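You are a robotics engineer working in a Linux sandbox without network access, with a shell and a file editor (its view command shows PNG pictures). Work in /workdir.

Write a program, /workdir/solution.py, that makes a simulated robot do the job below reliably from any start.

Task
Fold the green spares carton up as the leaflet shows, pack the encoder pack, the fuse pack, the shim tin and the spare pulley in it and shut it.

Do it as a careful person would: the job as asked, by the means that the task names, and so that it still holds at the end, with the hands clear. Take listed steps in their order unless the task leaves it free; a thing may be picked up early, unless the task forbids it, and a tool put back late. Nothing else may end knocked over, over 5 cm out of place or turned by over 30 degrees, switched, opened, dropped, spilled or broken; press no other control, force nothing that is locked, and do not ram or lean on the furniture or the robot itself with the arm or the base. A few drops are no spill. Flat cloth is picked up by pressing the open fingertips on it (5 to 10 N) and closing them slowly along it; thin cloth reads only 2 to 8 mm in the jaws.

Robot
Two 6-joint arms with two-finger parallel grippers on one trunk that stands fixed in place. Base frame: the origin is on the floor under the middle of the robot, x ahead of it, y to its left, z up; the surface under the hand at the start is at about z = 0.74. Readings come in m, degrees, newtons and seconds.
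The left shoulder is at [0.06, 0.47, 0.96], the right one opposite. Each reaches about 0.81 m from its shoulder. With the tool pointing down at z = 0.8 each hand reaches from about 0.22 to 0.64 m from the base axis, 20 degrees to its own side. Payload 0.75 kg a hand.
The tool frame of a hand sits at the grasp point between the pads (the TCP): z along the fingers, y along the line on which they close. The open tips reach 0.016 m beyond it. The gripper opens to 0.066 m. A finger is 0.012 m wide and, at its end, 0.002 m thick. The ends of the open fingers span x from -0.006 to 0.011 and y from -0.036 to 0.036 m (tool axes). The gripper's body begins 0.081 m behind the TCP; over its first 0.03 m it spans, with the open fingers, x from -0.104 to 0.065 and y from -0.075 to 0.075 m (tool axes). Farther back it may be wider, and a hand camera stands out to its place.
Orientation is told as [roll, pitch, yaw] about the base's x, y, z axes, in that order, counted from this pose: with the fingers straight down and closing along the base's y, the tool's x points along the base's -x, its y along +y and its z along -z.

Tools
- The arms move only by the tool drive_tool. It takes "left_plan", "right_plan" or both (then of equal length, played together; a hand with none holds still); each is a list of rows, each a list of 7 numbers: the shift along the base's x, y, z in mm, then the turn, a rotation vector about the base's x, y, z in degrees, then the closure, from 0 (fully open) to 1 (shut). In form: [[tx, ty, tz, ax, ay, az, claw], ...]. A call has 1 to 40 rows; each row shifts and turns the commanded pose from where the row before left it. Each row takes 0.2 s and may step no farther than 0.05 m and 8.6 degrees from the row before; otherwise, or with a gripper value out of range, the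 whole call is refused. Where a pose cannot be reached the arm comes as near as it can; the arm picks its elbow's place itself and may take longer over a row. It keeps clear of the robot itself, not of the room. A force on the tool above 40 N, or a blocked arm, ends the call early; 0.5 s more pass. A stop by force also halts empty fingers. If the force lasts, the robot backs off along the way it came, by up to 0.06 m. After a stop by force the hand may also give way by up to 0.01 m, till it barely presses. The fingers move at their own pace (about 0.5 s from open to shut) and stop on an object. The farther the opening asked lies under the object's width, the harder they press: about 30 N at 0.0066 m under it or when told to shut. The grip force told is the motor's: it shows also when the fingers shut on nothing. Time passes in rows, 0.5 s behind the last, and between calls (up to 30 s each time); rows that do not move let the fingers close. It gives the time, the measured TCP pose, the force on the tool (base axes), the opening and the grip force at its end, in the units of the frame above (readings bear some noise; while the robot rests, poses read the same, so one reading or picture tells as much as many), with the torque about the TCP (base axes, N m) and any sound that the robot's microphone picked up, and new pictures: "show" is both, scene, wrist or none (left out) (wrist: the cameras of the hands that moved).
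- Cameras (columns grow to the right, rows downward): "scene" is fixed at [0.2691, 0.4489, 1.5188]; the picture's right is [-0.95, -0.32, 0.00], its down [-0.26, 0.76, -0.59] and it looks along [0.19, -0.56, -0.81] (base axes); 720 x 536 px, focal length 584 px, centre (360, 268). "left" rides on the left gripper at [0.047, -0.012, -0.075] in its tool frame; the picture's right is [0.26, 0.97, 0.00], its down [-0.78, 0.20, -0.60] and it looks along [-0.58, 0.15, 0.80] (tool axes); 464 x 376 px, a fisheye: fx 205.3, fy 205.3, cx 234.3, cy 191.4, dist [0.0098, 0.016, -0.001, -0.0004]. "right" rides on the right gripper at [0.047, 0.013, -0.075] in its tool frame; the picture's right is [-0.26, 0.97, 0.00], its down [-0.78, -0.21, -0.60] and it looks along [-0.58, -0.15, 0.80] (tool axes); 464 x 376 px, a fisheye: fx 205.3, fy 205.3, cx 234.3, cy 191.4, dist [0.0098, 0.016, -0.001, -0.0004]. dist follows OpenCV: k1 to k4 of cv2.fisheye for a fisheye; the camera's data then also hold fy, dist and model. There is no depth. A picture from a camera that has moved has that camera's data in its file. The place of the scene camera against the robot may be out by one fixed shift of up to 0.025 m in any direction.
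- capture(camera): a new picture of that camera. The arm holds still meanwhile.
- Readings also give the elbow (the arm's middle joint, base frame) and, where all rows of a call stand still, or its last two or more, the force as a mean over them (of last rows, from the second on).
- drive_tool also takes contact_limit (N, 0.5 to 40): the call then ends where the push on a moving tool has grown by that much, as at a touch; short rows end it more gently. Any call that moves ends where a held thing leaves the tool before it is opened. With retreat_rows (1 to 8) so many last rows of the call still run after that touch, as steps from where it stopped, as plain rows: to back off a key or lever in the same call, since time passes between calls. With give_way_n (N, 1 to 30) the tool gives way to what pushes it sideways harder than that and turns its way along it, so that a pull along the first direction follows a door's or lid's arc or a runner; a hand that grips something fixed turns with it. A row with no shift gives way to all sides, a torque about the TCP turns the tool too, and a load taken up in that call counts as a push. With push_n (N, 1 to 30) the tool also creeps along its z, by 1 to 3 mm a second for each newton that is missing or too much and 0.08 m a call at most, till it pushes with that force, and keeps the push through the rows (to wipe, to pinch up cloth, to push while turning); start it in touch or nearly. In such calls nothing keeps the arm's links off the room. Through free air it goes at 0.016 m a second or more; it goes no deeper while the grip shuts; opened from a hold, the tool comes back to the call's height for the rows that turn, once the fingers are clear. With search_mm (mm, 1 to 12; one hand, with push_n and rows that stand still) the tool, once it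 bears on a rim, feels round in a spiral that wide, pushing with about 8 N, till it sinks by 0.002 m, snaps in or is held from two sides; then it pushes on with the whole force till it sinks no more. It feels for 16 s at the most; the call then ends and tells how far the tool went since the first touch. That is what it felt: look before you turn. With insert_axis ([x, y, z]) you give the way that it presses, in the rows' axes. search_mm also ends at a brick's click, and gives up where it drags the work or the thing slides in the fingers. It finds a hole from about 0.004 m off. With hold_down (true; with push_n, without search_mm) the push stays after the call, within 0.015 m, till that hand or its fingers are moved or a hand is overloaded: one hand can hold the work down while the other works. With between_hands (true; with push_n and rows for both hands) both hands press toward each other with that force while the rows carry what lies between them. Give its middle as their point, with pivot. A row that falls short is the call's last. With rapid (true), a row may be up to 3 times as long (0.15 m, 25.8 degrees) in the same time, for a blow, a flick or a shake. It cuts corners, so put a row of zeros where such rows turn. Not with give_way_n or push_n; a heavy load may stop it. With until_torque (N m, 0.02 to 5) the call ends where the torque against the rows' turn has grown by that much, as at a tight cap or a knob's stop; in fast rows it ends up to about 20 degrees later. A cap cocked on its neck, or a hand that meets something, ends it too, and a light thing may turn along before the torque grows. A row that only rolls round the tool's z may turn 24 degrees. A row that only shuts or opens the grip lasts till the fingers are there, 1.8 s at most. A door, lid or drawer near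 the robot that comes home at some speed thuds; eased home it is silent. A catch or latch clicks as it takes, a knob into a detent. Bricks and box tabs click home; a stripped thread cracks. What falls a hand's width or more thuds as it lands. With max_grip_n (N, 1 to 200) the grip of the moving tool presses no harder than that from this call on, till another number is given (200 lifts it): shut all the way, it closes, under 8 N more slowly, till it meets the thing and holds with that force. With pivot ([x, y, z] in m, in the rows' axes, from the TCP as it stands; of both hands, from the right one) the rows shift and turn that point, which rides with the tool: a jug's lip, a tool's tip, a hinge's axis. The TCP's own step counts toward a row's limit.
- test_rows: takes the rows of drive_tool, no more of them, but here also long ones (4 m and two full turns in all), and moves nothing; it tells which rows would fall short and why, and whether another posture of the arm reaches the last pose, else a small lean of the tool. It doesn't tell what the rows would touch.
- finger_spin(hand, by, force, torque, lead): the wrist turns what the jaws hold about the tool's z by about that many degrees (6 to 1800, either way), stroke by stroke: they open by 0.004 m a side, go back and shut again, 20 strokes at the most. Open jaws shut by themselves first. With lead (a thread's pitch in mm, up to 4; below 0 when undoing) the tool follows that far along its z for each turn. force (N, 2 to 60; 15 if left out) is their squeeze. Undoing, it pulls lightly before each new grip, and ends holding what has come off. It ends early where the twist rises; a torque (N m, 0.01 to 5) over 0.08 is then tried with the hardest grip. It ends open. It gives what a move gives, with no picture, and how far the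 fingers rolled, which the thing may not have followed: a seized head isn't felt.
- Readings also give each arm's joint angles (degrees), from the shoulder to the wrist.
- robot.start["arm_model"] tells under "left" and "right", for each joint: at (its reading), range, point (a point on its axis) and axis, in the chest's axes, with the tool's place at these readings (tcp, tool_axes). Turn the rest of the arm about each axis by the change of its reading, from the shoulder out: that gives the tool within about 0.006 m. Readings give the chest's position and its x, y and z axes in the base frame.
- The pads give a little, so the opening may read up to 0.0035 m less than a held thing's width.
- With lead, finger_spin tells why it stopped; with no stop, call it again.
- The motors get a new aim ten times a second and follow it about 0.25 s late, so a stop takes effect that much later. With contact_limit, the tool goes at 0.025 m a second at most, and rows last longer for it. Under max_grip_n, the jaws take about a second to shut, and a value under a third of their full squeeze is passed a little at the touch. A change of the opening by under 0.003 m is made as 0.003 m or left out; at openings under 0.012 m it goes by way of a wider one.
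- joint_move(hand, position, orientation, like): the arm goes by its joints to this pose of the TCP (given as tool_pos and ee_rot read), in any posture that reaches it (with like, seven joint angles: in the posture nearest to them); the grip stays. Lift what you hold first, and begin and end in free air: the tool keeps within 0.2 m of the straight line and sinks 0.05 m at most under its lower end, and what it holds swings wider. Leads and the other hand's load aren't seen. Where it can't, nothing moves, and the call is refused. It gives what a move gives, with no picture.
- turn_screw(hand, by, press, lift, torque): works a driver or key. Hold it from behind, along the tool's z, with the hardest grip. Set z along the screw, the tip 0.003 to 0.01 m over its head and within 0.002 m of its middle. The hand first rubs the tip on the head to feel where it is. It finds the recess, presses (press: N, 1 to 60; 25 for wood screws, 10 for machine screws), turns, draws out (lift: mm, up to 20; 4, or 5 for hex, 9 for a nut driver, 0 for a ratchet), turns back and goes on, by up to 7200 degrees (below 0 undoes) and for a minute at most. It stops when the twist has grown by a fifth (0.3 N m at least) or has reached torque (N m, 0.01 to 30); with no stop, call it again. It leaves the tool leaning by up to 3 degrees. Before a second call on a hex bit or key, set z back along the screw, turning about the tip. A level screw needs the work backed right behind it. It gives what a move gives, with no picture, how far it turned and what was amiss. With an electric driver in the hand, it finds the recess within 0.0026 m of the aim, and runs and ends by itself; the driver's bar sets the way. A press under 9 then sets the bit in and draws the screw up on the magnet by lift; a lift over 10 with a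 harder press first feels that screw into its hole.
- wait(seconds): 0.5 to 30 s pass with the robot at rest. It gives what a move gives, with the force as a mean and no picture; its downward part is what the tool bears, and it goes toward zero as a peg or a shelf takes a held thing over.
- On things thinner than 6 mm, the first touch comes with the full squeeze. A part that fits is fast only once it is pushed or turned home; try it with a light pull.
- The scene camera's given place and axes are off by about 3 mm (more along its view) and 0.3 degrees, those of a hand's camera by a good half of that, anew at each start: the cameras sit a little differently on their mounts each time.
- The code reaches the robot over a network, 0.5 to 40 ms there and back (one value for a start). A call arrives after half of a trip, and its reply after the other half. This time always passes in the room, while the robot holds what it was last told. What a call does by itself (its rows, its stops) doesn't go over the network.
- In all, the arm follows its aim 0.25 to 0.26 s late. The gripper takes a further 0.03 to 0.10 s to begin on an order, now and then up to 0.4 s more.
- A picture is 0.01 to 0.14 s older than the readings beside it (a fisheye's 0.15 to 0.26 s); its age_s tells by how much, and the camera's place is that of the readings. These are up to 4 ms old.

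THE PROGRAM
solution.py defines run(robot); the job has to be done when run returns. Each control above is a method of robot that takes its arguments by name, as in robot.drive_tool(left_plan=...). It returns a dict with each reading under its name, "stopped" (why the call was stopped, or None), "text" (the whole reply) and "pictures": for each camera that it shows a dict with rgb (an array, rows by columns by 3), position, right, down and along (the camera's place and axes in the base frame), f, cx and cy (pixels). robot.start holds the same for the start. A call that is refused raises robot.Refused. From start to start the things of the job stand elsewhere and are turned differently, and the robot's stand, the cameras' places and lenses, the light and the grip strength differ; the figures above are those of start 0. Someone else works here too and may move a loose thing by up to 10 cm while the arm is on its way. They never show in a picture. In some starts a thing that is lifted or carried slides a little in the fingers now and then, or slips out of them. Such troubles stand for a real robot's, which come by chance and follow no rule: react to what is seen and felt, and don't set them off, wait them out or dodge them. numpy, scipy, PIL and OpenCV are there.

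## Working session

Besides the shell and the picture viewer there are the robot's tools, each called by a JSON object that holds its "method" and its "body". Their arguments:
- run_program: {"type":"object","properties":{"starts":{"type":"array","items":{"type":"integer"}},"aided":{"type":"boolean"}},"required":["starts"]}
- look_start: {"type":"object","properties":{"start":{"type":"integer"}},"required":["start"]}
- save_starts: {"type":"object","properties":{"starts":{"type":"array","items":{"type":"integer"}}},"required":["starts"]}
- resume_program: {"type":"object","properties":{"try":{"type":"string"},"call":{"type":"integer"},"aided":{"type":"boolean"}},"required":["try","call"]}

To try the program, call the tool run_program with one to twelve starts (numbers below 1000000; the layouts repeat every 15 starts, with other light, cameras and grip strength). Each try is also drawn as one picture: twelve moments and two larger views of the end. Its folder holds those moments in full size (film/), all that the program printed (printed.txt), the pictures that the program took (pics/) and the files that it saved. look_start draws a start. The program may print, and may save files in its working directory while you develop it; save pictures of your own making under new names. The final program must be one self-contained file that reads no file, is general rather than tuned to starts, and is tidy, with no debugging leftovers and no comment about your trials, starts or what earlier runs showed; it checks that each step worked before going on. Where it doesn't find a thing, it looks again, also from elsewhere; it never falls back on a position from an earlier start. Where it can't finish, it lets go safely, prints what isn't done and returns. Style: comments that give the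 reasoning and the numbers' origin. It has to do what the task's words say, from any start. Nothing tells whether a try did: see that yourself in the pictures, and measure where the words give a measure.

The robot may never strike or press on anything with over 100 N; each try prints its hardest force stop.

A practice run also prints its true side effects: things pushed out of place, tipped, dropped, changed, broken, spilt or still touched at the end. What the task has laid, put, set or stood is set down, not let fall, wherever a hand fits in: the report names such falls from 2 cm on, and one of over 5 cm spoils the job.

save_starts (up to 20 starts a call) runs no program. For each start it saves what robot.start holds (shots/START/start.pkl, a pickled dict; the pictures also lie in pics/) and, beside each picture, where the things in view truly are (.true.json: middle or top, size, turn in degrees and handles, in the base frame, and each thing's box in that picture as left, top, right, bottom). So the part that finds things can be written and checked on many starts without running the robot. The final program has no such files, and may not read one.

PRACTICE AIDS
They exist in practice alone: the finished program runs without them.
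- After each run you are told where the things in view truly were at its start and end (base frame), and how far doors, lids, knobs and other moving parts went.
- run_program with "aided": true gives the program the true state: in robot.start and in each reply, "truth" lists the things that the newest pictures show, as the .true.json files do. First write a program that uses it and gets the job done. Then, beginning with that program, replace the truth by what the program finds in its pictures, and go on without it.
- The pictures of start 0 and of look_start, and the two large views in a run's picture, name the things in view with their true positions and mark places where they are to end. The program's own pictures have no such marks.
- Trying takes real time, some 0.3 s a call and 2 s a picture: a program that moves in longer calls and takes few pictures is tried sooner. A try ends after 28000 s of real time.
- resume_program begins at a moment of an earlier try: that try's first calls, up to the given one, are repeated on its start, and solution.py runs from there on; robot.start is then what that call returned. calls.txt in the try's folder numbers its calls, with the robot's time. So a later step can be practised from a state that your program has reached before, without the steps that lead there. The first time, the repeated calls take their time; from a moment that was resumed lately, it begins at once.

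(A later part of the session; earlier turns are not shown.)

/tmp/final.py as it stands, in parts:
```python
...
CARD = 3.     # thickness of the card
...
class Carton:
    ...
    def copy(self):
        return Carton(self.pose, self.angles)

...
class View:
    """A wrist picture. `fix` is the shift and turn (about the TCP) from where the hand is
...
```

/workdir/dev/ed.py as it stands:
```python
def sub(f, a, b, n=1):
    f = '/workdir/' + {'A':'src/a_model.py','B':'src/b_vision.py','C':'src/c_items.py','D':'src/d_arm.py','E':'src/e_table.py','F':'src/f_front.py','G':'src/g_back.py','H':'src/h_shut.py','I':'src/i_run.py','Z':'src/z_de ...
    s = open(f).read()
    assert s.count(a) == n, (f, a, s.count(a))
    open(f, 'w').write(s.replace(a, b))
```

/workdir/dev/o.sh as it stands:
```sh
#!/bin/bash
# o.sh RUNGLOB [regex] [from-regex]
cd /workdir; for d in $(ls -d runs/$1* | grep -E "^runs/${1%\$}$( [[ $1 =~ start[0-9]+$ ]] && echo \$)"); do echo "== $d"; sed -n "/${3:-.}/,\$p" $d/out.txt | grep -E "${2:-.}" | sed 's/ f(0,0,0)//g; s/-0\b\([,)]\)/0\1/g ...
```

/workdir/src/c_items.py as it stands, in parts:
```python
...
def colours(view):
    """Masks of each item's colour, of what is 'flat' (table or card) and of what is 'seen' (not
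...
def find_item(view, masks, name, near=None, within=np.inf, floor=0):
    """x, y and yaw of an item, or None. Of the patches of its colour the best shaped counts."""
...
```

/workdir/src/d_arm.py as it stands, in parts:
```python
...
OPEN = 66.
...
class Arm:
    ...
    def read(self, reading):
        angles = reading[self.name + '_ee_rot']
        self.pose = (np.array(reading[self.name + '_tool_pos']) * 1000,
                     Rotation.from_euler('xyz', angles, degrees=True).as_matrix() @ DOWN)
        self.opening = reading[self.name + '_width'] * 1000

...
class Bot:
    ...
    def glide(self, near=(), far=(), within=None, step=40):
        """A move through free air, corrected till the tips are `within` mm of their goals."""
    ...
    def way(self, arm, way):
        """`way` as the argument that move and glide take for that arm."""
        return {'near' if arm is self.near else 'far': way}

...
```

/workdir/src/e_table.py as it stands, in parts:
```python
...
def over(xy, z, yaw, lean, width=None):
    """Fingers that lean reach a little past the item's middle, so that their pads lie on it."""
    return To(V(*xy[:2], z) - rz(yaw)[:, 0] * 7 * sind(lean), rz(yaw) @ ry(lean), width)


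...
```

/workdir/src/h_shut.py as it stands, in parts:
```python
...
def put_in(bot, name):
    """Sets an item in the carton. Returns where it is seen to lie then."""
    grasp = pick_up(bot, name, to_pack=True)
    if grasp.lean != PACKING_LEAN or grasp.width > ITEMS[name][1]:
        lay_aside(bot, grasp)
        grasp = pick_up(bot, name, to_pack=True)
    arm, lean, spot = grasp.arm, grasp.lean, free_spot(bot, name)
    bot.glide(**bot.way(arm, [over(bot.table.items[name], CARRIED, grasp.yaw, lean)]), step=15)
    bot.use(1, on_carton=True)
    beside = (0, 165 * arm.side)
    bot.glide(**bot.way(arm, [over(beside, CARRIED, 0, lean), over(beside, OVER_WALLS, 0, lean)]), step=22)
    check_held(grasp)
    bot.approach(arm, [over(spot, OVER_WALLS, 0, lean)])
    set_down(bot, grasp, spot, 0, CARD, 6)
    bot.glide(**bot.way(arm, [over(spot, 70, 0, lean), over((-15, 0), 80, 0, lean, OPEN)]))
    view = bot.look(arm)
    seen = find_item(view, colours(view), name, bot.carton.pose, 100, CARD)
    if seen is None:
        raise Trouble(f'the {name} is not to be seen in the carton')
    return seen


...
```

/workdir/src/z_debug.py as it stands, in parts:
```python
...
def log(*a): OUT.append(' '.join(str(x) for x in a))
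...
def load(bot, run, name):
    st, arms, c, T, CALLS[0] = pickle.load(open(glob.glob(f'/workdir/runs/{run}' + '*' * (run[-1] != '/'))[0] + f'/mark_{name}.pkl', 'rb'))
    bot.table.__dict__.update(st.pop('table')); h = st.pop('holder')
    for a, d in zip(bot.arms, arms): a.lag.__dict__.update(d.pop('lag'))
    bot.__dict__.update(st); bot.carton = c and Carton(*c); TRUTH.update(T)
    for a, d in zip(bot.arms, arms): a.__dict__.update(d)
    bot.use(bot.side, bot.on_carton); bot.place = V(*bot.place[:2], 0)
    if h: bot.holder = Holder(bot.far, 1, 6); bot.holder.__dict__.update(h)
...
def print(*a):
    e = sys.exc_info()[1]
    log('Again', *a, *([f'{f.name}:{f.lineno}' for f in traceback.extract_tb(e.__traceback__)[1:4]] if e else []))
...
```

```bash
cd /workdir; W=170 dev/o.sh 088 "Again|FAIL|CRASH|END|packed|end\+30|STOP"
```

```text
== runs/088_start22
[405] roll_inner_wall:1638 R(-46,54,9) e(0.0,0.0,0.0) F(1,-1,1) w37/3 L(57,-27,6) e(0.0,0.0,0.0) F(-4,-3,4) w66/0 STOP stopped in row 1 (right hand): the held thing left 
packed {'enc': '(-8,50,-1)', 'fus': '(26,-48,2)', 'shi': '(35,3,0)', 'spa': '(-13,-7,-1)'}
   >> #95 end+30 true (389,-28,90) est None  lbe=90 rbe=91 wt=82 iw=97 bw=87 l=93 llw=95 rlw=100 lf=87
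END t=1066 calls=599 pics=96 real=1043 cpu=38 from 00:59:46
== runs/088_start26
[375] roll_inner_wall:1638 R(-41,56,9) e(0.0,0.0,0.0) F(0,-2,2) w37/2 L(71,-11,6) e(0.0,0.0,0.0) F(0,-1,4) w66/0 STOP stopped in row 1 (right hand): the held thing left t
packed {'enc': '(-9,48,179)', 'fus': '(25,-49,2)', 'shi': '(31,2,-2)', 'spa': '(-18,-8,1)'}
   >> #83 end+30 true (393,-35,88) est None  lbe=89 rbe=97 wt=84 iw=95 bw=88 l=96 llw=98 rlw=102 lf=84
END t=1013 calls=565 pics=84 real=996 cpu=37 from 00:59:46
== runs/088_start32
Again Trying to roll the inner wall in and lock it: the double wall is not in the fingers lock_front:1674 pinch:924
[436] roll_inner_wall:1638 R(-45,57,5) e(0.0,0.0,0.0) F(-1,2,2) w29/3 L(62,-32,8) e(0.0,0.0,0.0) F(3,2,1) w66/0 STOP stopped in row 1 (right hand): the held thing left th
Again Trying to fold the left wing: the carton does not look as expected fold_wing:1847 float_lid:1782 check_fold:1406
Again Trying to pack the shim tin: the shim tin is not in the fingers pack:1918 put_in:1927 pick_up:1200
packed {'enc': '(-11,49,178)', 'fus': '(25,-48,1)', 'shi': '(39,2,1)', 'spa': '(-21,-7,-1)'}
Again Trying to shut the lid: the lid has not stayed shut shut_lid:2094
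   >> #97 end+30 true (390,-23,87) est None  lbe=89 rbe=89 wt=82 iw=97 bw=87 l=94 llw=101 rlw=96 lf=86
END t=1152 calls=639 pics=98 real=1160 cpu=51 from 00:59:36
== runs/088_start33
[430] roll_inner_wall:1638 R(-47,55,6) e(0.0,0.0,0.0) F(-5,5,0) w36/3 L(57,-28,6) e(0.0,0.0,0.0) F(-4,-3,3) w66/0 STOP stopped in row 1 (right hand): the held thing left 
Again Trying to pack the fuse pack: the fuse pack is not to be seen in the carton pack:1918 put_in:1943
packed {'enc': '(-5,48,0)', 'fus': '(27,-48,2)', 'shi': '(36,2,0)', 'spa': '(-18,-8,0)'}
   >> #87 end+30 true (390,-21,88) est None  lbe=90 rbe=90 wt=82 iw=97 bw=87 l=93 llw=96 rlw=96 lf=86
END t=1068 calls=602 pics=88 real=1049 cpu=38 from 00:59:36
== runs/088_start34
Again Trying to fold the front wall up: the front wall stands at 1 degrees only raise_front_wall:1577 check_fold:1408
packed {'enc': '(-8,50,179)', 'fus': '(27,-48,2)', 'shi': '(36,1,0)', 'spa': '(-20,-7,1)'}
   >> #103 end+30 true (385,-25,90) est None  lbe=90 rbe=90 wt=83 iw=96 bw=87 l=94 llw=98 rlw=98 lf=86
END t=1207 calls=681 pics=104 real=1189 cpu=43 from 00:59:36
== runs/088_start36
[398] roll_inner_wall:1638 R(-45,54,10) e(0.0,0.0,0.0) F(-1,2,1) w37/4 L(63,-31,6) e(0.0,0.0,0.0) F(-3,-2,2) w66/0 STOP stopped in row 1 (right hand): the held thing left
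[400] roll_inner_wall:1638 R(-43,57,1) e(0.0,0.0,0.0) F(-1,1,2) w37/3 L(64,-31,7) e(0.0,0.0,0.0) F(-2,-1,2) w66/0 STOP stopped in row 3 (right hand): the held thing left 
Again Trying to fold the right wing: the right wing stands at 49 degrees only fold_wing:1851 check_fold:1408
Again Trying to pack the fuse pack: the fuse pack is not to be seen in the carton pack:1918 put_in:1943
packed {'enc': '(-10,49,0)', 'fus': '(28,-45,1)', 'shi': '(36,2,0)', 'spa': '(-16,-8,-2)'}
   >> #93 end+30 true (389,-25,88) est None  lbe=89 rbe=89 wt=83 iw=96 bw=87 l=94 llw=96 rlw=96 lf=85
END t=1112 calls=617 pics=94 real=1103 cpu=43 from 00:59:37
```

```bash
cd /workdir; for s in 33 36; do echo == $s; grep -n -B9 -A12 "Again Trying to pack the fuse" runs/088_start$s/out.txt | cut -c1-190; done; cat dev/mont.py | head -30
```

```text
== 33
452-[841] put_in:1935 R(1,-166,63) e(-0.8,-1.0,-0.1) f(0,0,0) F(-1,1,-6) w33/5 
453-[842] put_in:1937 R(22,-47,66) e(-3.5,0.9,2.6) f(0,0,0) F(-3,-4,1) w33/4 
454-   >> #68 put_in:1937 r m0.84 fix(-1.8,1.9,-0.2,1.4,-1.1,0.3) true (339,5,0) est (2.1,-5.0,0.1)  lbe=91 rbe=91 wt=84~89 iw=95~90 bw=45 llw=97 rlw=97 lf=72
455-[844] set_down:1216 R(26,-49,33) e(0.6,-1.0,0.8) f(0,0,0) F(1,1,3) w33/5 
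456-[846] set_down:1220 R(25,-49,6) e(-0.1,-1.4,-1.0) f(0,0,-2) F(-4,-6,8) w33/5 
457-[847] set_down:1223 R(25,-49,4) e(-0.4,-1.4,-2.8) f(0,0,0) F(-4,-8,3) w39/0 
458-[848] set_down:1225 R(20,-49,25) e(0.3,0.6,-3.9) f(0,0,0) F(5,8,-5) w40/0 
459-[850] put_in:1939 R(-16,2,78) e(-2.8,2.1,-2.0) f(0,0,0) F(-5,-10,-0) w66/0 
460-   >> #69 put_in:1940 r m0.90 fix(-0.8,1.5,-0.1,1.2,-1.0,0.4) true (339,4,0) est (2.5,-6.4,0.1)  lbe=91 rbe=91 wt=84~89 iw=95~90 bw=45 llw=97 rlw=97 lf=72
461:Again Trying to pack the fuse pack: the fuse pack is not to be seen in the carton pack:1918 put_in:1943
462-[851] clear_hands:2139 L(54,203,155) e(0.3,-0.3,0.2) f(0,0,0) F(4,-3,-0) w66/0 R(-15,4,79) e(0.6,-0.1,1.1) f(0,0,0) F(-3,-9,-2) w66/0 
463-[853] clear_hands:2146 L(53,237,215) e(-0.5,-0.9,-0.0) f(0,0,0) F(1,-1,-6) w66/0 
464-[856] clear_hands:2146 R(-29,3,145) e(0.2,-0.9,-3.0) f(0,0,0) F(1,2,-5) w66/0 
465-[858] survey:1082 L(349,189,241) e(-1.2,-1.1,1.4) f(0,0,0) F(-6,6,-2) w66/0 R(348,-188,241) e(-1.5,1.6,0.8) f(0,0,0) F(5,5,-0) w66/0 
466-[862] work_from:1352 L(61,199,148) e(-0.6,-0.3,-2.0) f(0,0,0) F(1,-0,4) w66/0 R(59,-200,150) e(0.1,0.8,0.1) f(0,0,0) F(1,0,4) w66/0 
467-MARK pfus call 491 t 863.1
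468-[864] work_from:1352 L(61,199,149) e(-0.1,0.2,-0.9) f(0,0,0) F(1,-1,-5) w66/0 R(59,-201,149) e(-0.2,0.0,-0.7) f(0,0,0) F(7,3,-2) w66/0 
469-[867] pick_up:1181 R(282,-254,59) e(-2.5,0.4,-0.8) f(0,0,0) F(1,1,4) w66/0 
470-[868] pick_up:1194 R(292,-254,26) e(-1.3,-0.4,-0.9) f(0,0,0) F(-4,-4,2) w62/0 
471-[870] pick_up:1195 R(293,-255,4) e(-1.1,-1.2,-1.2) f(0,0,0) F(-4,-3,3) w62/0 
472-[873] pick_up:1198 R(293,-255,4) e(-0.3,-0.7,-1.1) f(0,0,0) F(-2,-0,-0) w39/9 
473-[875] put_in:1932 R(293,-254,46) e(-0.5,0.4,1.2) f(0,0,0) F(1,-0,-7) w39/9 
== 36
470-[887] put_in:1935 R(-0,-165,64) e(-1.9,-0.0,0.5) f(0,0,0) F(-0,0,-6) w33/6 
471-[889] put_in:1937 R(23,-46,64) e(-2.2,2.5,0.7) f(0,0,0) F(-6,-9,0) w33/6 
472-   >> #74 put_in:1937 r m0.84 fix(-0.5,2.6,-0.8,-0.4,-3.5,1.5) true (343,8,2) est (1.3,-4.0,-1.9)  lbe=89 rbe=89 wt=85 iw=94~90 bw=46 llw=97 rlw=96 lf=72
473-[890] set_down:1216 R(25,-48,32) e(-0.1,0.2,0.4) f(0,0,0) F(1,1,2) w33/7 
474-[892] set_down:1220 R(25,-49,8) e(-0.4,-0.9,1.2) f(0,0,-2) F(-1,-0,9) w34/7 
475-[894] set_down:1223 R(25,-49,6) e(-0.4,-1.0,-1.0) f(0,0,0) F(-2,-5,2) w40/0 
476-[895] set_down:1225 R(21,-50,29) e(0.9,-1.3,-1.8) f(0,0,0) F(6,8,-6) w40/0 
477-[896] put_in:1939 R(-17,2,82) e(-3.0,1.5,2.3) f(0,0,0) F(-4,-10,2) w66/0 
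478-   >> #75 put_in:1940 r m0.87 fix(-0.8,2.2,-0.2,-0.5,-3.9,1.2) true (343,7,2) est (0.4,-6.9,-1.6)  lbe=89 rbe=89 wt=85 iw=94~90 bw=46 llw=97 rlw=96 lf=72
479:Again Trying to pack the fuse pack: the fuse pack is not to be seen in the carton pack:1918 put_in:1943
480-[897] clear_hands:2139 L(53,221,153) e(0.3,-0.3,0.1) f(0,0,0) F(5,-2,0) w66/0 R(-14,3,83) e(1.4,-1.7,-0.1) f(0,0,0) F(-3,-6,-1) w66/0 
481-[900] clear_hands:2146 L(52,256,213) e(-1.2,0.2,-0.4) f(0,0,0) F(0,0,-4) w66/0 
482-[902] clear_hands:2146 R(-27,3,149) e(2.1,-1.2,-2.9) f(0,0,0) F(1,2,-5) w66/0 
483-[905] survey:1082 L(348,191,240) e(-1.6,1.0,-0.1) f(0,0,0) F(-6,6,-2) w66/0 R(349,-189,241) e(-0.6,1.0,1.3) f(0,0,0) F(8,7,0) w66/0 
484-[908] work_from:1352 L(59,213,149) e(0.2,0.4,-0.9) f(0,0,0) F(2,-0,4) w66/0 R(48,-187,149) e(-1.1,0.5,-1.0) f(0,0,0) F(1,0,4) w66/0 
485-MARK pfus call 509 t 909.4
486-[911] work_from:1352 L(59,213,149) e(0.1,0.8,-1.3) f(0,0,0) F(-1,0,-2) w66/0 R(48,-188,149) e(-1.4,0.1,-1.0) f(0,0,0) F(-6,-3,0) w66/0 
487-[913] pick_up:1181 R(285,-234,58) e(-1.2,0.1,-2.0) f(0,0,0) F(2,-0,4) w66/0 
488-[914] pick_up:1194 R(291,-238,26) e(-1.0,0.3,-1.2) f(0,0,0) F(0,2,4) w62/0 
489-[916] pick_up:1195 R(290,-239,4) e(-1.7,-1.3,-0.7) f(0,0,0) F(-1,-0,4) w62/0 
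490-[919] pick_up:1198 R(291,-240,3) e(-0.8,-1.5,-2.1) f(0,0,0) F(-1,-2,3) w39/7 
491-[921] put_in:1932 R(291,-238,46) e(-0.2,0.3,0.9) f(0,0,0) F(1,-1,-7) w39/7 
import sys,pickle,cv2,numpy as np,glob
# usage: mont.py run[_startN] idx,idx,...|all|cam [cols] [width] [gamma]
def pics(pat):
    return pickle.load(open(sorted(glob.glob(f'/workdir/runs/{pat}' if '_' in pat else f'/workdir/runs/{pat}*'))[-1]+'/log.pkl','rb'))
if __name__=='__main__':
  cols=int(sys.argv[3]) if len(sys.argv)>3 else 3
  W=int(sys.argv[4]) if len(sys.argv)>4 else 464
  g=float(sys.argv[5]) if len(sys.argv)>5 else 0.7
  ims=[]
  for pat in sys.argv[1].split(','):
    L=pics(pat); a=sys.argv[2]
    idx=[i for i,e in enumerate(L) if a=='all' or e['cam']==a] if a[0].isalpha() else [int(x) for x in a.split(',')]
    for i in idx:
        e=L[i]; im=e['pic']['rgb']; im=(255*(im/255.)**g).astype('u1')
        if e['cam']=='scene' and e.get('truth'):
            c=[t for t in e['truth'] if t['name']=='green spares carton']
            if c:
                p=e['pic']; d=np.array(c[0]['centre'])+[0.03,0,0.03]-p['position']; z=d@p['along']
                x=d@p['right']/z*p['f']+p['cx']; y=d@p['down']/z*p['f']+p['cy']; h=0.2/z*p['f']
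                im=cv2.warpAffine(im,np.array([[W/2/h,0,W/2-x*W/2/h],[0,W/2/h,W*.405-y*W/2/h]]),(W,int(W*.81)),flags=cv2.INTER_CUBIC)
        im=cv2.resize(im,(W,int(W*.81)),interpolation=cv2.INTER_CUBIC)
        cv2.putText(im,f"{i} {e['tag']}",(4,16),0,0.5,(255,0,0),2); ims.append(im)
  while len(ims)%cols: ims.append(0*ims[0])
  cv2.imwrite('/tmp/m.png',np.vstack([np.hstack(ims[i:i+cols]) for i in range(0,len(ims),cols)])[:,:,::-1])
```

View /workdir/runs/088_start32/film.png

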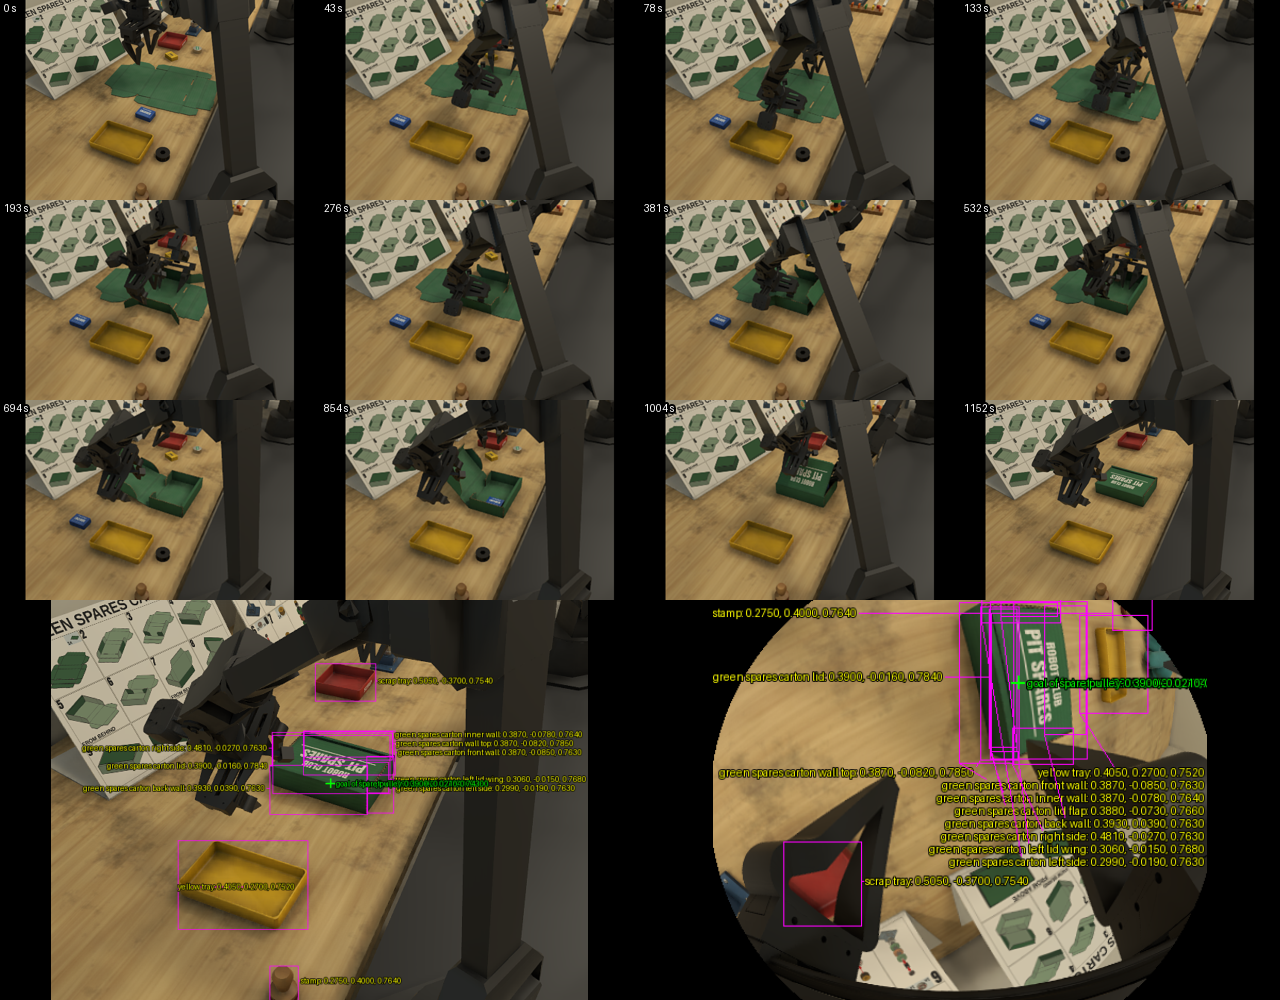

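```bash
cd /workdir; cat > dev/item_in.py <<'E'
import sys,pickle,glob,numpy as np,cv2
exec(''.join(open(f).read() for f in sorted(glob.glob('/workdir/src/[a-y]_*.py'))))
ims=[]
for run,i,name in eval(sys.argv[1]):
    e=pickle.load(open(f'/workdir/runs/{run}/log.pkl','rb'))[i]
    v=View(e['pic'],e['tcp'],e['mount'],e['fix']); m=colours(v)
    print(run,i,find_item(v,m,name,e['carton'][0],100,CARD))
    im=(255*(e['pic']['rgb']/255.)**.7).astype('u1'); im2=im.copy(); im2[m[name]]=(255,0,255)
    ims.append(np.hstack([im,im2]))
cv2.imwrite('/tmp/m.png',np.vstack(ims)[:,:,::-1])
E
python3 dev/item_in.py "[('088_start33',69,'fuse pack'),('088_start36',75,'fuse pack')]"
```

```text
088_start33 69 None
088_start36 75 None
```

View /tmp/m.png

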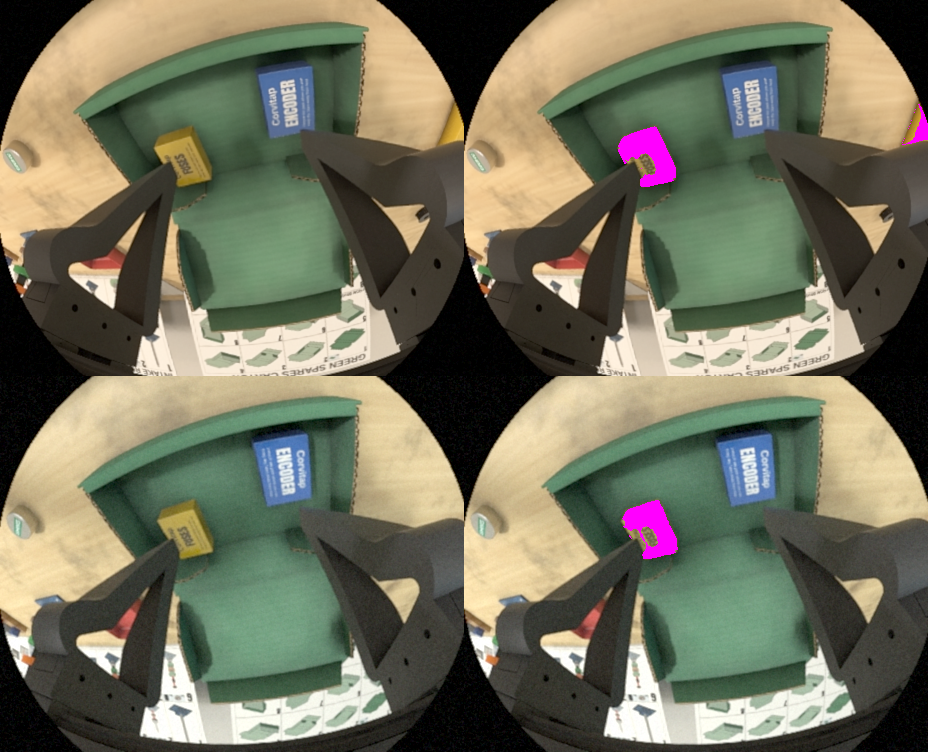

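```bash
cd /workdir; python3 - <<'E'
exec(open('/workdir/dev/ed.py').read())
sub('H', """    bot.glide(**bot.way(arm, [over(spot, 70, 0, lean), over((-15, 0), 80, 0, lean, OPEN)]))
""", """    lookout = over((spot[0] - 8, 0), 80, 0, lean, OPEN)  # from farther back, a fingertip covers the item
    bot.glide(**bot.way(arm, [over(spot, 70, 0, lean), lookout]))
""")
E
f=runs/088_start32/out.txt; grep -n -B14 -A3 "Again Trying to roll" $f | cut -c1-200; echo; grep -n -B5 -A1 "Again Trying to fold the left wing" $f | cut -c1-200; echo;  grep -n -B5 -A1 "Again Trying to pack the shim" $f | cut -c1-200; echo; grep -n -B7 -A1 "Again Trying to shut" $f | cut -c1-200
```

```text
196-[367] roll_inner_wall:1636 R(-70,59,77) e(4.2,2.9,-0.4) f(4,-0,-3) F(-8,10,3) w56/0 L(57,-30,6) e(-0.3,-0.5,-0.0) f(-2,0,-15) F(4,2,13) w66/0 
197-[368] roll_inner_wall:1636 R(-62,59,70) e(1.9,2.8,-0.2) f(2,-1,-5) F(-7,9,5) w56/0 L(57,-30,6) e(-0.2,-0.5,-0.1) f(-0,1,-15) F(2,2,13) w66/0 
198-[369] roll_inner_wall:1636 R(-54,59,56) e(1.8,3.1,-2.6) f(0,-2,-7) F(-4,9,6) w56/0 L(57,-30,6) e(-0.2,-0.5,-0.1) f(0,2,-15) F(-4,-3,14) w66/0 
199-[370] roll_inner_wall:1636 R(-53,57,47) e(0.5,1.2,-0.8) f(-1,-2,-7) F(-1,6,8) w56/0 L(57,-30,6) e(-0.3,-0.6,-0.2) f(1,2,-15) F(-4,-3,14) w66/0 
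200-[370] roll_inner_wall:1636 R(-54,56,36) e(-0.5,0.0,-1.8) f(-2,-3,-8) F(2,1,8) w56/0 L(57,-30,6) e(-0.2,-0.6,-0.3) f(2,2,-15) F(2,1,16) w66/0 
201-[371] roll_inner_wall:1636 R(-58,56,30) e(-2.2,0.2,-2.0) f(-3,-2,-7) F(4,-2,6) w56/1 L(57,-30,6) e(-0.2,-0.5,-0.3) f(3,2,-15) F(1,2,15) w66/0 
202-[372] roll_inner_wall:1638 R(-55,56,30) e(4.9,0.0,1.1) f(2,0,-3) F(6,-9,0) w42/0 L(57,-30,6) e(-0.4,-0.2,-0.1) f(0,1,-15) F(1,0,14) w66/0 
203-[373] roll_inner_wall:1638 R(-46,59,24) e(5.5,2.9,-0.0) f(2,0,-4) F(-4,7,5) w38/1 L(57,-30,6) e(-0.6,-0.2,-0.1) f(0,1,-15) F(1,-0,14) w66/0 
204-[375] roll_inner_wall:1638 R(-47,58,16) e(-0.5,1.7,-2.6) f(2,0,-4) F(-6,2,5) w37/5 L(58,-30,6) e(-0.2,-0.8,-0.2) f(0,2,-15) F(-2,-0,13) w66/0 
205-[375] roll_inner_wall:1638 R(-47,56,13) e(-3.6,0.6,-0.8) f(2,0,-2) F(-10,10,6) w36/4 L(58,-30,6) e(-0.2,-0.8,-0.2) f(1,2,-15) F(0,-0,14) w66/0 
206-[376] roll_inner_wall:1638 R(-46,55,12) e(-2.9,-1.0,2.5) f(2,0,0) F(-9,9,7) w37/5 L(57,-30,6) e(-0.2,-0.8,-0.3) f(1,2,-15) F(-3,-4,15) w66/0 
207-[377] roll_inner_wall:1638 R(-47,54,8) e(-2.0,-1.7,2.1) f(2,0,-1) F(-5,3,5) w36/2 L(58,-30,6) e(0.0,-0.7,-0.3) f(1,2,-15) F(-1,-2,18) w66/0 
208-[379] pinch:920 R(-63,54,4) e(-1.9,-1.6,-1.3) f(0,0,0) F(5,-9,-4) w24/32 
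209-[381] pinch:922 R(-64,55,8) e(-1.5,0.2,2.3) f(0,0,3) F(-2,3,-1) w21/32 
210:Again Trying to roll the inner wall in and lock it: the double wall is not in the fingers lock_front:1674 pinch:924
211-[382] clear_hands:2139 R(-65,55,8) e(-0.5,0.0,0.1) f(0,0,0) F(2,-6,1) w20/32 L(60,-31,6) e(0.1,0.1,0.3) f(0,0,0) F(4,1,3) w66/0 
212-[385] clear_hands:2146 R(-65,54,76) e(0.1,-0.5,-2.3) f(0,0,0) F(0,1,-4) w34/0 
213-[388] clear_hands:2146 L(58,-66,65) e(-0.7,-0.0,-2.8) f(0,0,0) F(9,7,-5) w66/0 

318-[581] float_lid:1779 L(165,143,13) e(0.5,-0.2,-0.3) f(0,0,0) F(8,-5,-7) w66/0 
319-[583] let_go:1337 R(-58,-5,24) e(-0.1,-1.2,-1.7) f(0,0,0) F(1,0,-5) w30/0 
320-[585] let_go:1338 R(-56,-14,93) e(1.8,0.2,2.6) f(0,0,0) F(5,9,-3) w30/0 
321-[586] float_lid:1781 L(164,148,28) e(-1.0,0.2,0.6) f(0,0,0) F(6,-3,-6) w66/0 
322-   >> #47 float_lid:1782 l m0.22*** fix(-2.3,-0.5,-2.5,2.8,-1.6,-2.4) true (346,-1,-2) est (1.7,1.9,2.2)  lbe=89 rbe=89 bw=-0~12
323:Again Trying to fold the left wing: the carton does not look as expected fold_wing:1847 float_lid:1782 check_fold:1406
324-[588] clear_hands:2139 L(163,148,28) e(-0.6,-0.1,0.3) f(0,0,0) F(-4,1,0) w66/0 R(-56,-14,93) e(-0.0,-0.2,0.3) f(0,0,0) F(0,1,-2) w30/0 

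479-[882] pick_up:1181 R(379,-346,57) e(-1.2,-0.9,-3.1) f(0,0,0) F(1,1,3) w66/0 
480-[883] pick_up:1194 R(380,-343,27) e(-1.8,-1.6,-0.2) f(0,0,0) F(-5,-2,2) w62/0 
481-[884] pick_up:1194 R(382,-342,27) e(0.6,-0.6,-0.1) f(0,0,0) F(-6,-2,2) w62/0 
482-[886] pick_up:1195 R(381,-342,5) e(-0.6,-0.3,-0.2) f(0,0,0) F(2,-0,4) w62/0 
483-[891] pick_up:1198 R(380,-342,4) e(-2.0,-0.6,-1.2) f(0,0,0) F(1,-1,2) w0/5 
484:Again Trying to pack the shim tin: the shim tin is not in the fingers pack:1918 put_in:1927 pick_up:1200
485-[892] clear_hands:2139 L(392,201,149) e(-0.2,0.3,-0.0) f(0,0,0) F(3,-2,-1) w66/0 R(380,-342,4) e(0.0,-0.1,-0.1) f(0,0,0) F(0,0,-2) w0/5 

584-[1047] step:2040 L(8,-2,61) e(1.7,-0.8,1.2) f(-5,-3,-12) F(9,6,17) w0/25 R(-51,0,51) e(-2.5,0.1,-2.0) f(2,2,0) F(-5,0,-0) w0/24 !!NEAR {'l-carton': 1}
585-[1048] step:2040 L(9,-2,54) e(2.5,-1.1,-3.9) f(-5,-3,-16) F(5,3,16) w0/24 R(-53,-0,50) e(-2.9,-0.2,-2.7) f(2,2,0) F(0,-5,-5) w0/24 !!NEAR {'l-carton': 2}
586-[1050] tuck_in:2072 L(5,-3,54) e(1.6,-2.6,3.7) f(-0,0,-6) F(8,6,14) w0/24 R(-77,0,56) e(0.6,0.3,-0.3) f(0,0,0) F(6,-7,-4) w0/24 !!NEAR {'l-carton': 1}
587-[1051] shut_lid:2084 L(3,-3,54) e(-0.0,-3.3,11.4) f(1,0,-10) F(13,10,26) w0/25 !!NEAR {'l-carton': 0}
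588-[1063] shut_lid:2086 L(3,-2,74) e(-0.8,-1.5,1.5) f(0,0,0) F(-7,-6,-5) w0/25 !!NEAR {'l-carton': 1}
589-[1065] shut_lid:2088 L(110,-2,121) e(-0.1,-1.7,0.8) f(0,0,0) F(-6,-8,-4) w66/0 R(-120,1,91) e(-0.4,0.6,0.9) f(0,0,0) F(5,-6,-4) w66/0 
590-   >> #91 shut_lid:2090 r m0.90 fix(0.1,-0.5,-0.8,-0.3,-1.4,0.2) true (391,-24,87) est (-2.9,3.7,1.6)  lbe=89 rbe=89 wt=82~88 iw=97~90 bw=86 l=86 llw=102 rlw=96 lf=91
591:Again Trying to shut the lid: the lid has not stayed shut shut_lid:2094
592-[1076] clear_hands:2139 L(112,-0,122) e(-0.2,0.4,-0.1) f(0,0,0) F(-2,-2,-3) w66/0 R(-118,5,90) e(0.5,0.1,0.5) f(0,0,0) F(-0,1,-2) w66/0 
```

```bash
cd /workdir; f=runs/088_start32/out.txt; sed -n '596,612p' $f | cut -c1-190; echo; sed -n '305,317p' $f | cut -c1-170; echo; grep -B16 "Again Trying to fold the right wing" runs/088_start36/out.txt | cut -c1-130
```

```text
[1088] work_from:1352 L(233,7,150) e(1.1,-0.7,0.1) f(0,0,0) F(-0,-1,4) w66/0 R(-168,-10,150) e(-0.7,-1.8,-0.2) f(0,0,0) F(1,-3,2) w66/0 
[1091] shut_lid:2081 L(6,3,92) e(2.4,2.8,-0.4) f(0,0,0) F(3,2,3) w66/0 
   >> #94 shut_lid:2081 l m0.75 fix(1.2,-6.6,-3.3,5.0,1.1,-2.6) true (391,-24,87) est (-1.0,4.2,3.3)  lbe=89 rbe=89 wt=82~88 iw=97~90 bw=86~90 l=86~101 llw=102 rlw=96 lf=91
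[1092] shut_lid:2082 L(5,-0,67) e(1.4,-0.4,-0.2) f(0,0,0) F(-8,-8,-6) w0/25 
[1095] shut_lid:2084 L(5,3,41) e(1.5,2.6,-1.5) f(1,0,-10) F(6,6,16) w0/25 
[1107] shut_lid:2086 L(3,2,71) e(-0.0,2.3,-1.7) f(0,0,0) F(-5,-4,-6) w0/25 
[1108] shut_lid:2088 L(111,1,122) e(0.6,0.7,1.8) f(0,0,0) F(-5,-7,-4) w66/0 R(-120,0,90) e(0.4,0.3,0.1) f(0,0,0) F(0,-1,3) w66/0 
   >> #95 shut_lid:2090 r m0.90 fix(1.2,-1.0,-0.7,-0.2,-1.4,0.3) true (390,-23,87) est (-2.1,2.7,1.7)  lbe=89 rbe=89 wt=82~88 iw=97~90 bw=87 l=94 llw=101 rlw=96 lf=86~90
MARK shut call 635 t 1119.3
   >> #96 end true (390,-23,87) est None  lbe=89 rbe=89 wt=82 iw=97 bw=87 l=94 llw=101 rlw=96 lf=86
   >> #97 end+30 true (390,-23,87) est None  lbe=89 rbe=89 wt=82 iw=97 bw=87 l=94 llw=101 rlw=96 lf=86
[1152] work_from:1352 L(221,-1,151) e(0.5,0.9,1.2) f(0,0,0) F(-4,-8,-3) w66/0 R(-180,-12,149) e(-0.1,-0.6,-0.9) f(0,0,0) F(-1,-0,-5) w66/0 
END t=1152 calls=639 pics=98 real=1160 cpu=51 from 00:59:36

[552] pinch:920 R(-58,0,20) e(0.5,0.5,2.2) f(0,0,0) F(-4,-7,3) w8/32 
[554] carry:1732 R(-108,-10,20) e(0.6,-0.9,-0.0) f(0,0,-4) F(1,0,9) w8/32 
[555] float_lid:1765 R(-58,-0,17) e(0.0,-1.6,-2.8) f(0,0,0) F(0,0,1) w20/0 
[557] float_lid:1766 L(163,149,27) e(-2.2,1.2,0.2) f(0,0,0) F(-7,3,4) w66/0 
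   >> #46 float_lid:1766 l m0.91 fix(-2.8,-0.5,0.3,1.5,-1.4,-1.9) true (345,2,0) est (2.7,-1.1,0.2)  lbe=89 rbe=89
[558] float_lid:1768 L(165,140,13) e(0.5,-0.4,0.2) f(0,0,0) F(-7,3,4) w66/0 
[560] float_lid:1769 R(-60,-3,37) e(0.2,-0.8,-0.7) f(0,0,0) F(5,10,-5) w8/32 
[562] float_lid:1770 L(175,109,7) e(0.3,1.0,0.1) f(0,0,0) F(-6,5,4) w66/0 
[563] float_lid:1771 R(-62,-5,17) e(-1.4,-3.5,-0.0) f(0,0,-6) F(-6,-11,12) w8/32 
[565] lift_lid:1754 L(158,108,61) e(-1.4,-0.1,-3.2) f(-2,0,2) F(11,-4,-8) w66/0 
[566] lift_lid:1755 L(146,108,76) e(-2.9,-0.1,-3.0) f(-2,0,2) F(11,-4,-8) w66/0 R(-60,-5,17) e(0.1,-2.5,-0.1) f(1,0,-6) F(-5,-7,10) w8/32 
[567] lift_lid:1755 L(147,108,77) e(-2.7,-1.1,-1.5) f(-2,-0,2) F(0,1,-6) w66/0 R(-60,-4,17) e(0.6,-2.3,-0.1) f(0,-1,-6) F(-2,-2,12) w8/32 
[579] lift_lid:1757 L(174,110,32) e(0.4,2.2,0.2) f(0,0,0) F(-8,5,2) w66/0 

[633] press_down:1303 L(141,-14,7) e(-0.1,-0.1,-0.0) f(0,0,-14) F(1,2,13) w50/0 
[635] fold_flap:1826 R(164,102,19) e(2.1,0.2,-2.0) f(0,-6,4) F(1,6,-9) w66/1 
   >> #51 fold_flap:1831 r m0.88 fix(-3.6,-0.7,-5.2,-3.4,-2.3,1.0) true (347,31,0) est (5.3,-0.3,-0.4) tilt 13 lbe=89 rbe=88 bw=13
[636] fold_flap:1835 R(165,98,21) e(2.7,1.2,-2.9) f(0,-7,2) F(4,5,-9) w66/1 L(141,-14,7) e(0.1,-0.6,-0.1) f(0,3,-14) F(-2,-5,14) w
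[637] fold_flap:1835 R(150,70,32) e(-12.5,-19.1,6.8) f(-4,-5,4) F(3,2,-5) w66/0 L(141,-14,7) e(0.1,-0.5,-0.1) f(2,3,-14) F(-8,-5,1
[638] fold_flap:1835 R(142,59,28) e(-19.9,-22.2,3.7) f(-3,-3,2) F(-6,5,4) w66/0 L(141,-14,7) e(0.1,-0.5,-0.1) f(2,2,-14) F(-5,-3,1
[639] fold_flap:1835 R(154,66,23) e(-7.7,-8.5,1.1) f(-1,-1,0) F(-8,5,4) w66/0 L(141,-14,7) e(0.1,-0.5,-0.1) f(0,1,-14) F(-2,-0,15)
[639] fold_flap:1835 R(158,65,17) e(-3.9,-4.1,0.2) f(-0,-0,-0) F(-7,6,4) w66/0 L(141,-14,7) e(0.1,-0.5,-0.1) f(0,0,-14) F(3,2,16) 
[640] fold_flap:1835 R(161,64,13) e(-0.9,-1.6,1.0) f(-0,0,-0) F(-7,6,5) w66/0 L(141,-14,7) e(0.0,-0.6,-0.1) f(-0,-0,-14) F(6,5,13)
[641] fold_flap:1835 R(161,65,10) e(-0.5,-0.5,-1.3) f(0,0,-1) F(-6,4,4) w66/0 L(141,-14,7) e(0.0,-0.5,-0.1) f(-0,-0,-14) F(6,5,14)
[652] fold_flap:1837 R(161,92,23) e(-1.5,-2.5,-1.0) f(0,0,0) F(9,-7,-6) w66/0 
[654] fold_flap:1838 R(151,123,102) e(-0.2,-0.7,-0.6) f(0,0,0) F(8,-6,-5) w66/0 
[657] fold_flap:1840 L(136,-15,49) e(1.1,-0.5,-2.7) f(0,0,0) F(10,7,-6) w50/0 
[661] fold_flap:1841 L(41,-190,151) e(-0.7,-0.1,1.2) f(0,0,0) F(8,4,-2) w66/0 
[663] fold_wing:1850 R(134,73,92) e(-1.5,-2.5,1.7) f(0,0,0) F(-13,11,-1) w66/0 
   >> #52 fold_wing:1851 r m0.90 fix(-0.4,-0.0,-3.4,-1.7,-3.7,0.7) true (345,32,0) est (1.7,-2.9,-0.3)  lbe=89 rbe=88 bw=13 llw=97
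Again Trying to fold the right wing: the right wing stands at 49 degrees only fold_wing:1851 check_fold:1408
```

```bash
cd /workdir; grep -B25 "Again Trying to fold the front wall" runs/088_start34/out.txt | cut -c1-170
```

```text
[376] let_go:1338 L(25,-48,89) e(-0.1,1.2,-1.2) f(0,0,0) F(6,5,-4) w66/0 
[380] work_from:1352 R(19,205,151) e(-1.6,-0.8,0.9) f(0,0,0) F(5,-4,-4) w66/0 L(-1,-193,149) e(0.0,0.8,-0.6) f(0,0,0) F(8,3,-2) w66/0 
[382] raise_front_wall:1556 L(-37,-96,62) e(-2.4,-0.2,-1.8) f(0,0,0) F(-3,-2,2) w33/0 
   >> #33 raise_front_wall:1556 l m0.79 fix(-0.4,1.6,1.2,0.5,0.8,2.1) true (387,19,-3) est (-2.0,-2.0,-0.9)  ls=82 rs=86 lfe=82 rfe=83 lbe=-43 rbe=-42
[384] raise_front_wall:1557 R(-141,100,29) e(-0.6,0.2,-1.1) f(0,0,0) F(-1,2,3) w66/0 
   >> #34 raise_front_wall:1557 r m0.93 fix(1.2,-3.0,3.8,0.8,0.0,0.1) true (387,19,-3) est (-2.0,-2.0,-0.8)  ls=82 rs=86 lfe=82 rfe=83 lbe=-43 rbe=-42
[386] raise_front_wall:1558 R(-140,99,15) e(-0.2,0.6,-1.1) f(0,0,0) F(-3,5,4) w66/0 L(-33,-94,54) e(1.8,0.6,0.3) f(0,0,0) F(-5,-6,2) w33/0 
[389] raise_front_wall:1559 L(-34,-93,25) e(0.9,0.5,-0.0) f(0,0,0) F(-2,-2,3) w2/20 
[390] raise_front_wall:1560 L(-30,-94,52) e(0.7,-0.4,-0.6) f(0,0,0) F(0,0,-5) w2/21 
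[392] raise_front_wall:1561 R(-140,73,7) e(-0.3,0.8,-0.7) f(0,0,0) F(-2,5,4) w66/0 
[394] raise_front_wall:1562 L(-34,-92,28) e(0.9,0.7,0.3) f(0,0,0) F(1,1,3) w33/0 
[395] raise_front_wall:1563 L(-35,-96,81) e(0.2,1.2,-0.5) f(0,0,0) F(0,1,-5) w33/0 
[399] hover:1322 L(61,-25,36) e(0.5,0.1,1.3) f(0,0,0) F(-6,-4,3) w66/0 
[400] hover:1323 L(60,-24,35) e(0.2,0.6,-0.3) f(0,0,0) F(-9,-5,2) w66/0 
[401] press_down:1298 L(61,-24,13) e(0.5,1.1,0.8) f(0,0,0) F(-4,-3,4) w66/0 
[402] press_down:1299 L(60,-24,6) e(0.1,0.6,2.9) f(0,0,-6) F(-2,-3,13) w66/0 
[403] press_down:1303 L(60,-25,6) e(-0.5,-0.5,0.0) f(0,0,-15) F(-0,1,12) w66/0 
   >> #35 raise_front_wall:1565 r m0.90 fix(1.1,-6.8,3.7,0.8,0.2,-0.0) true (387,31,-6) est (-1.2,-6.2,-0.8)  ls=87 rs=86 lfe=82 rfe=83 lbe=-43 rbe=-42
[406] raise_front_wall:1572 R(-102,73,52) e(8.7,1.3,1.3) f(3,0,2) F(2,-5,-6) w66/0 !!NEAR {'r-platform': 7}
[407] raise_front_wall:1573 R(-81,76,59) e(13.2,4.1,0.7) f(3,0,1) F(-0,-1,-5) w66/0 L(58,-20,6) e(-0.9,-0.5,0.1) f(-2,0,-15) F(0,1,15) w66/0 
[407] raise_front_wall:1573 R(-76,74,61) e(4.2,1.7,0.1) f(2,-1,-0) F(-3,5,3) w66/0 L(58,-20,6) e(-0.8,-0.5,0.0) f(-1,1,-15) F(5,2,15) w66/0 
[408] raise_front_wall:1573 R(-75,72,61) e(2.4,0.2,-0.9) f(1,-2,-1) F(-3,6,2) w66/0 L(58,-20,6) e(-0.9,-0.5,0.0) f(-0,1,-15) F(6,3,14) w66/0 
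[419] raise_front_wall:1575 R(-128,74,35) e(0.3,2.0,-1.6) f(0,0,0) F(-3,5,3) w66/0 
[421] raise_front_wall:1576 R(-128,112,60) e(-0.3,-0.2,-1.5) f(0,0,0) F(2,-6,-4) w66/0 
   >> #36 raise_front_wall:1577 r m0.93 fix(1.6,-4.9,3.0,1.0,-0.0,-0.1) true (387,31,-7) est (-1.5,-3.2,-0.0)  ls=87 rs=86 lfe=82 rfe=83 lbe=-43 rbe=-42
Again Trying to fold the front wall up: the front wall stands at 1 degrees only raise_front_wall:1577 check_fold:1408
```

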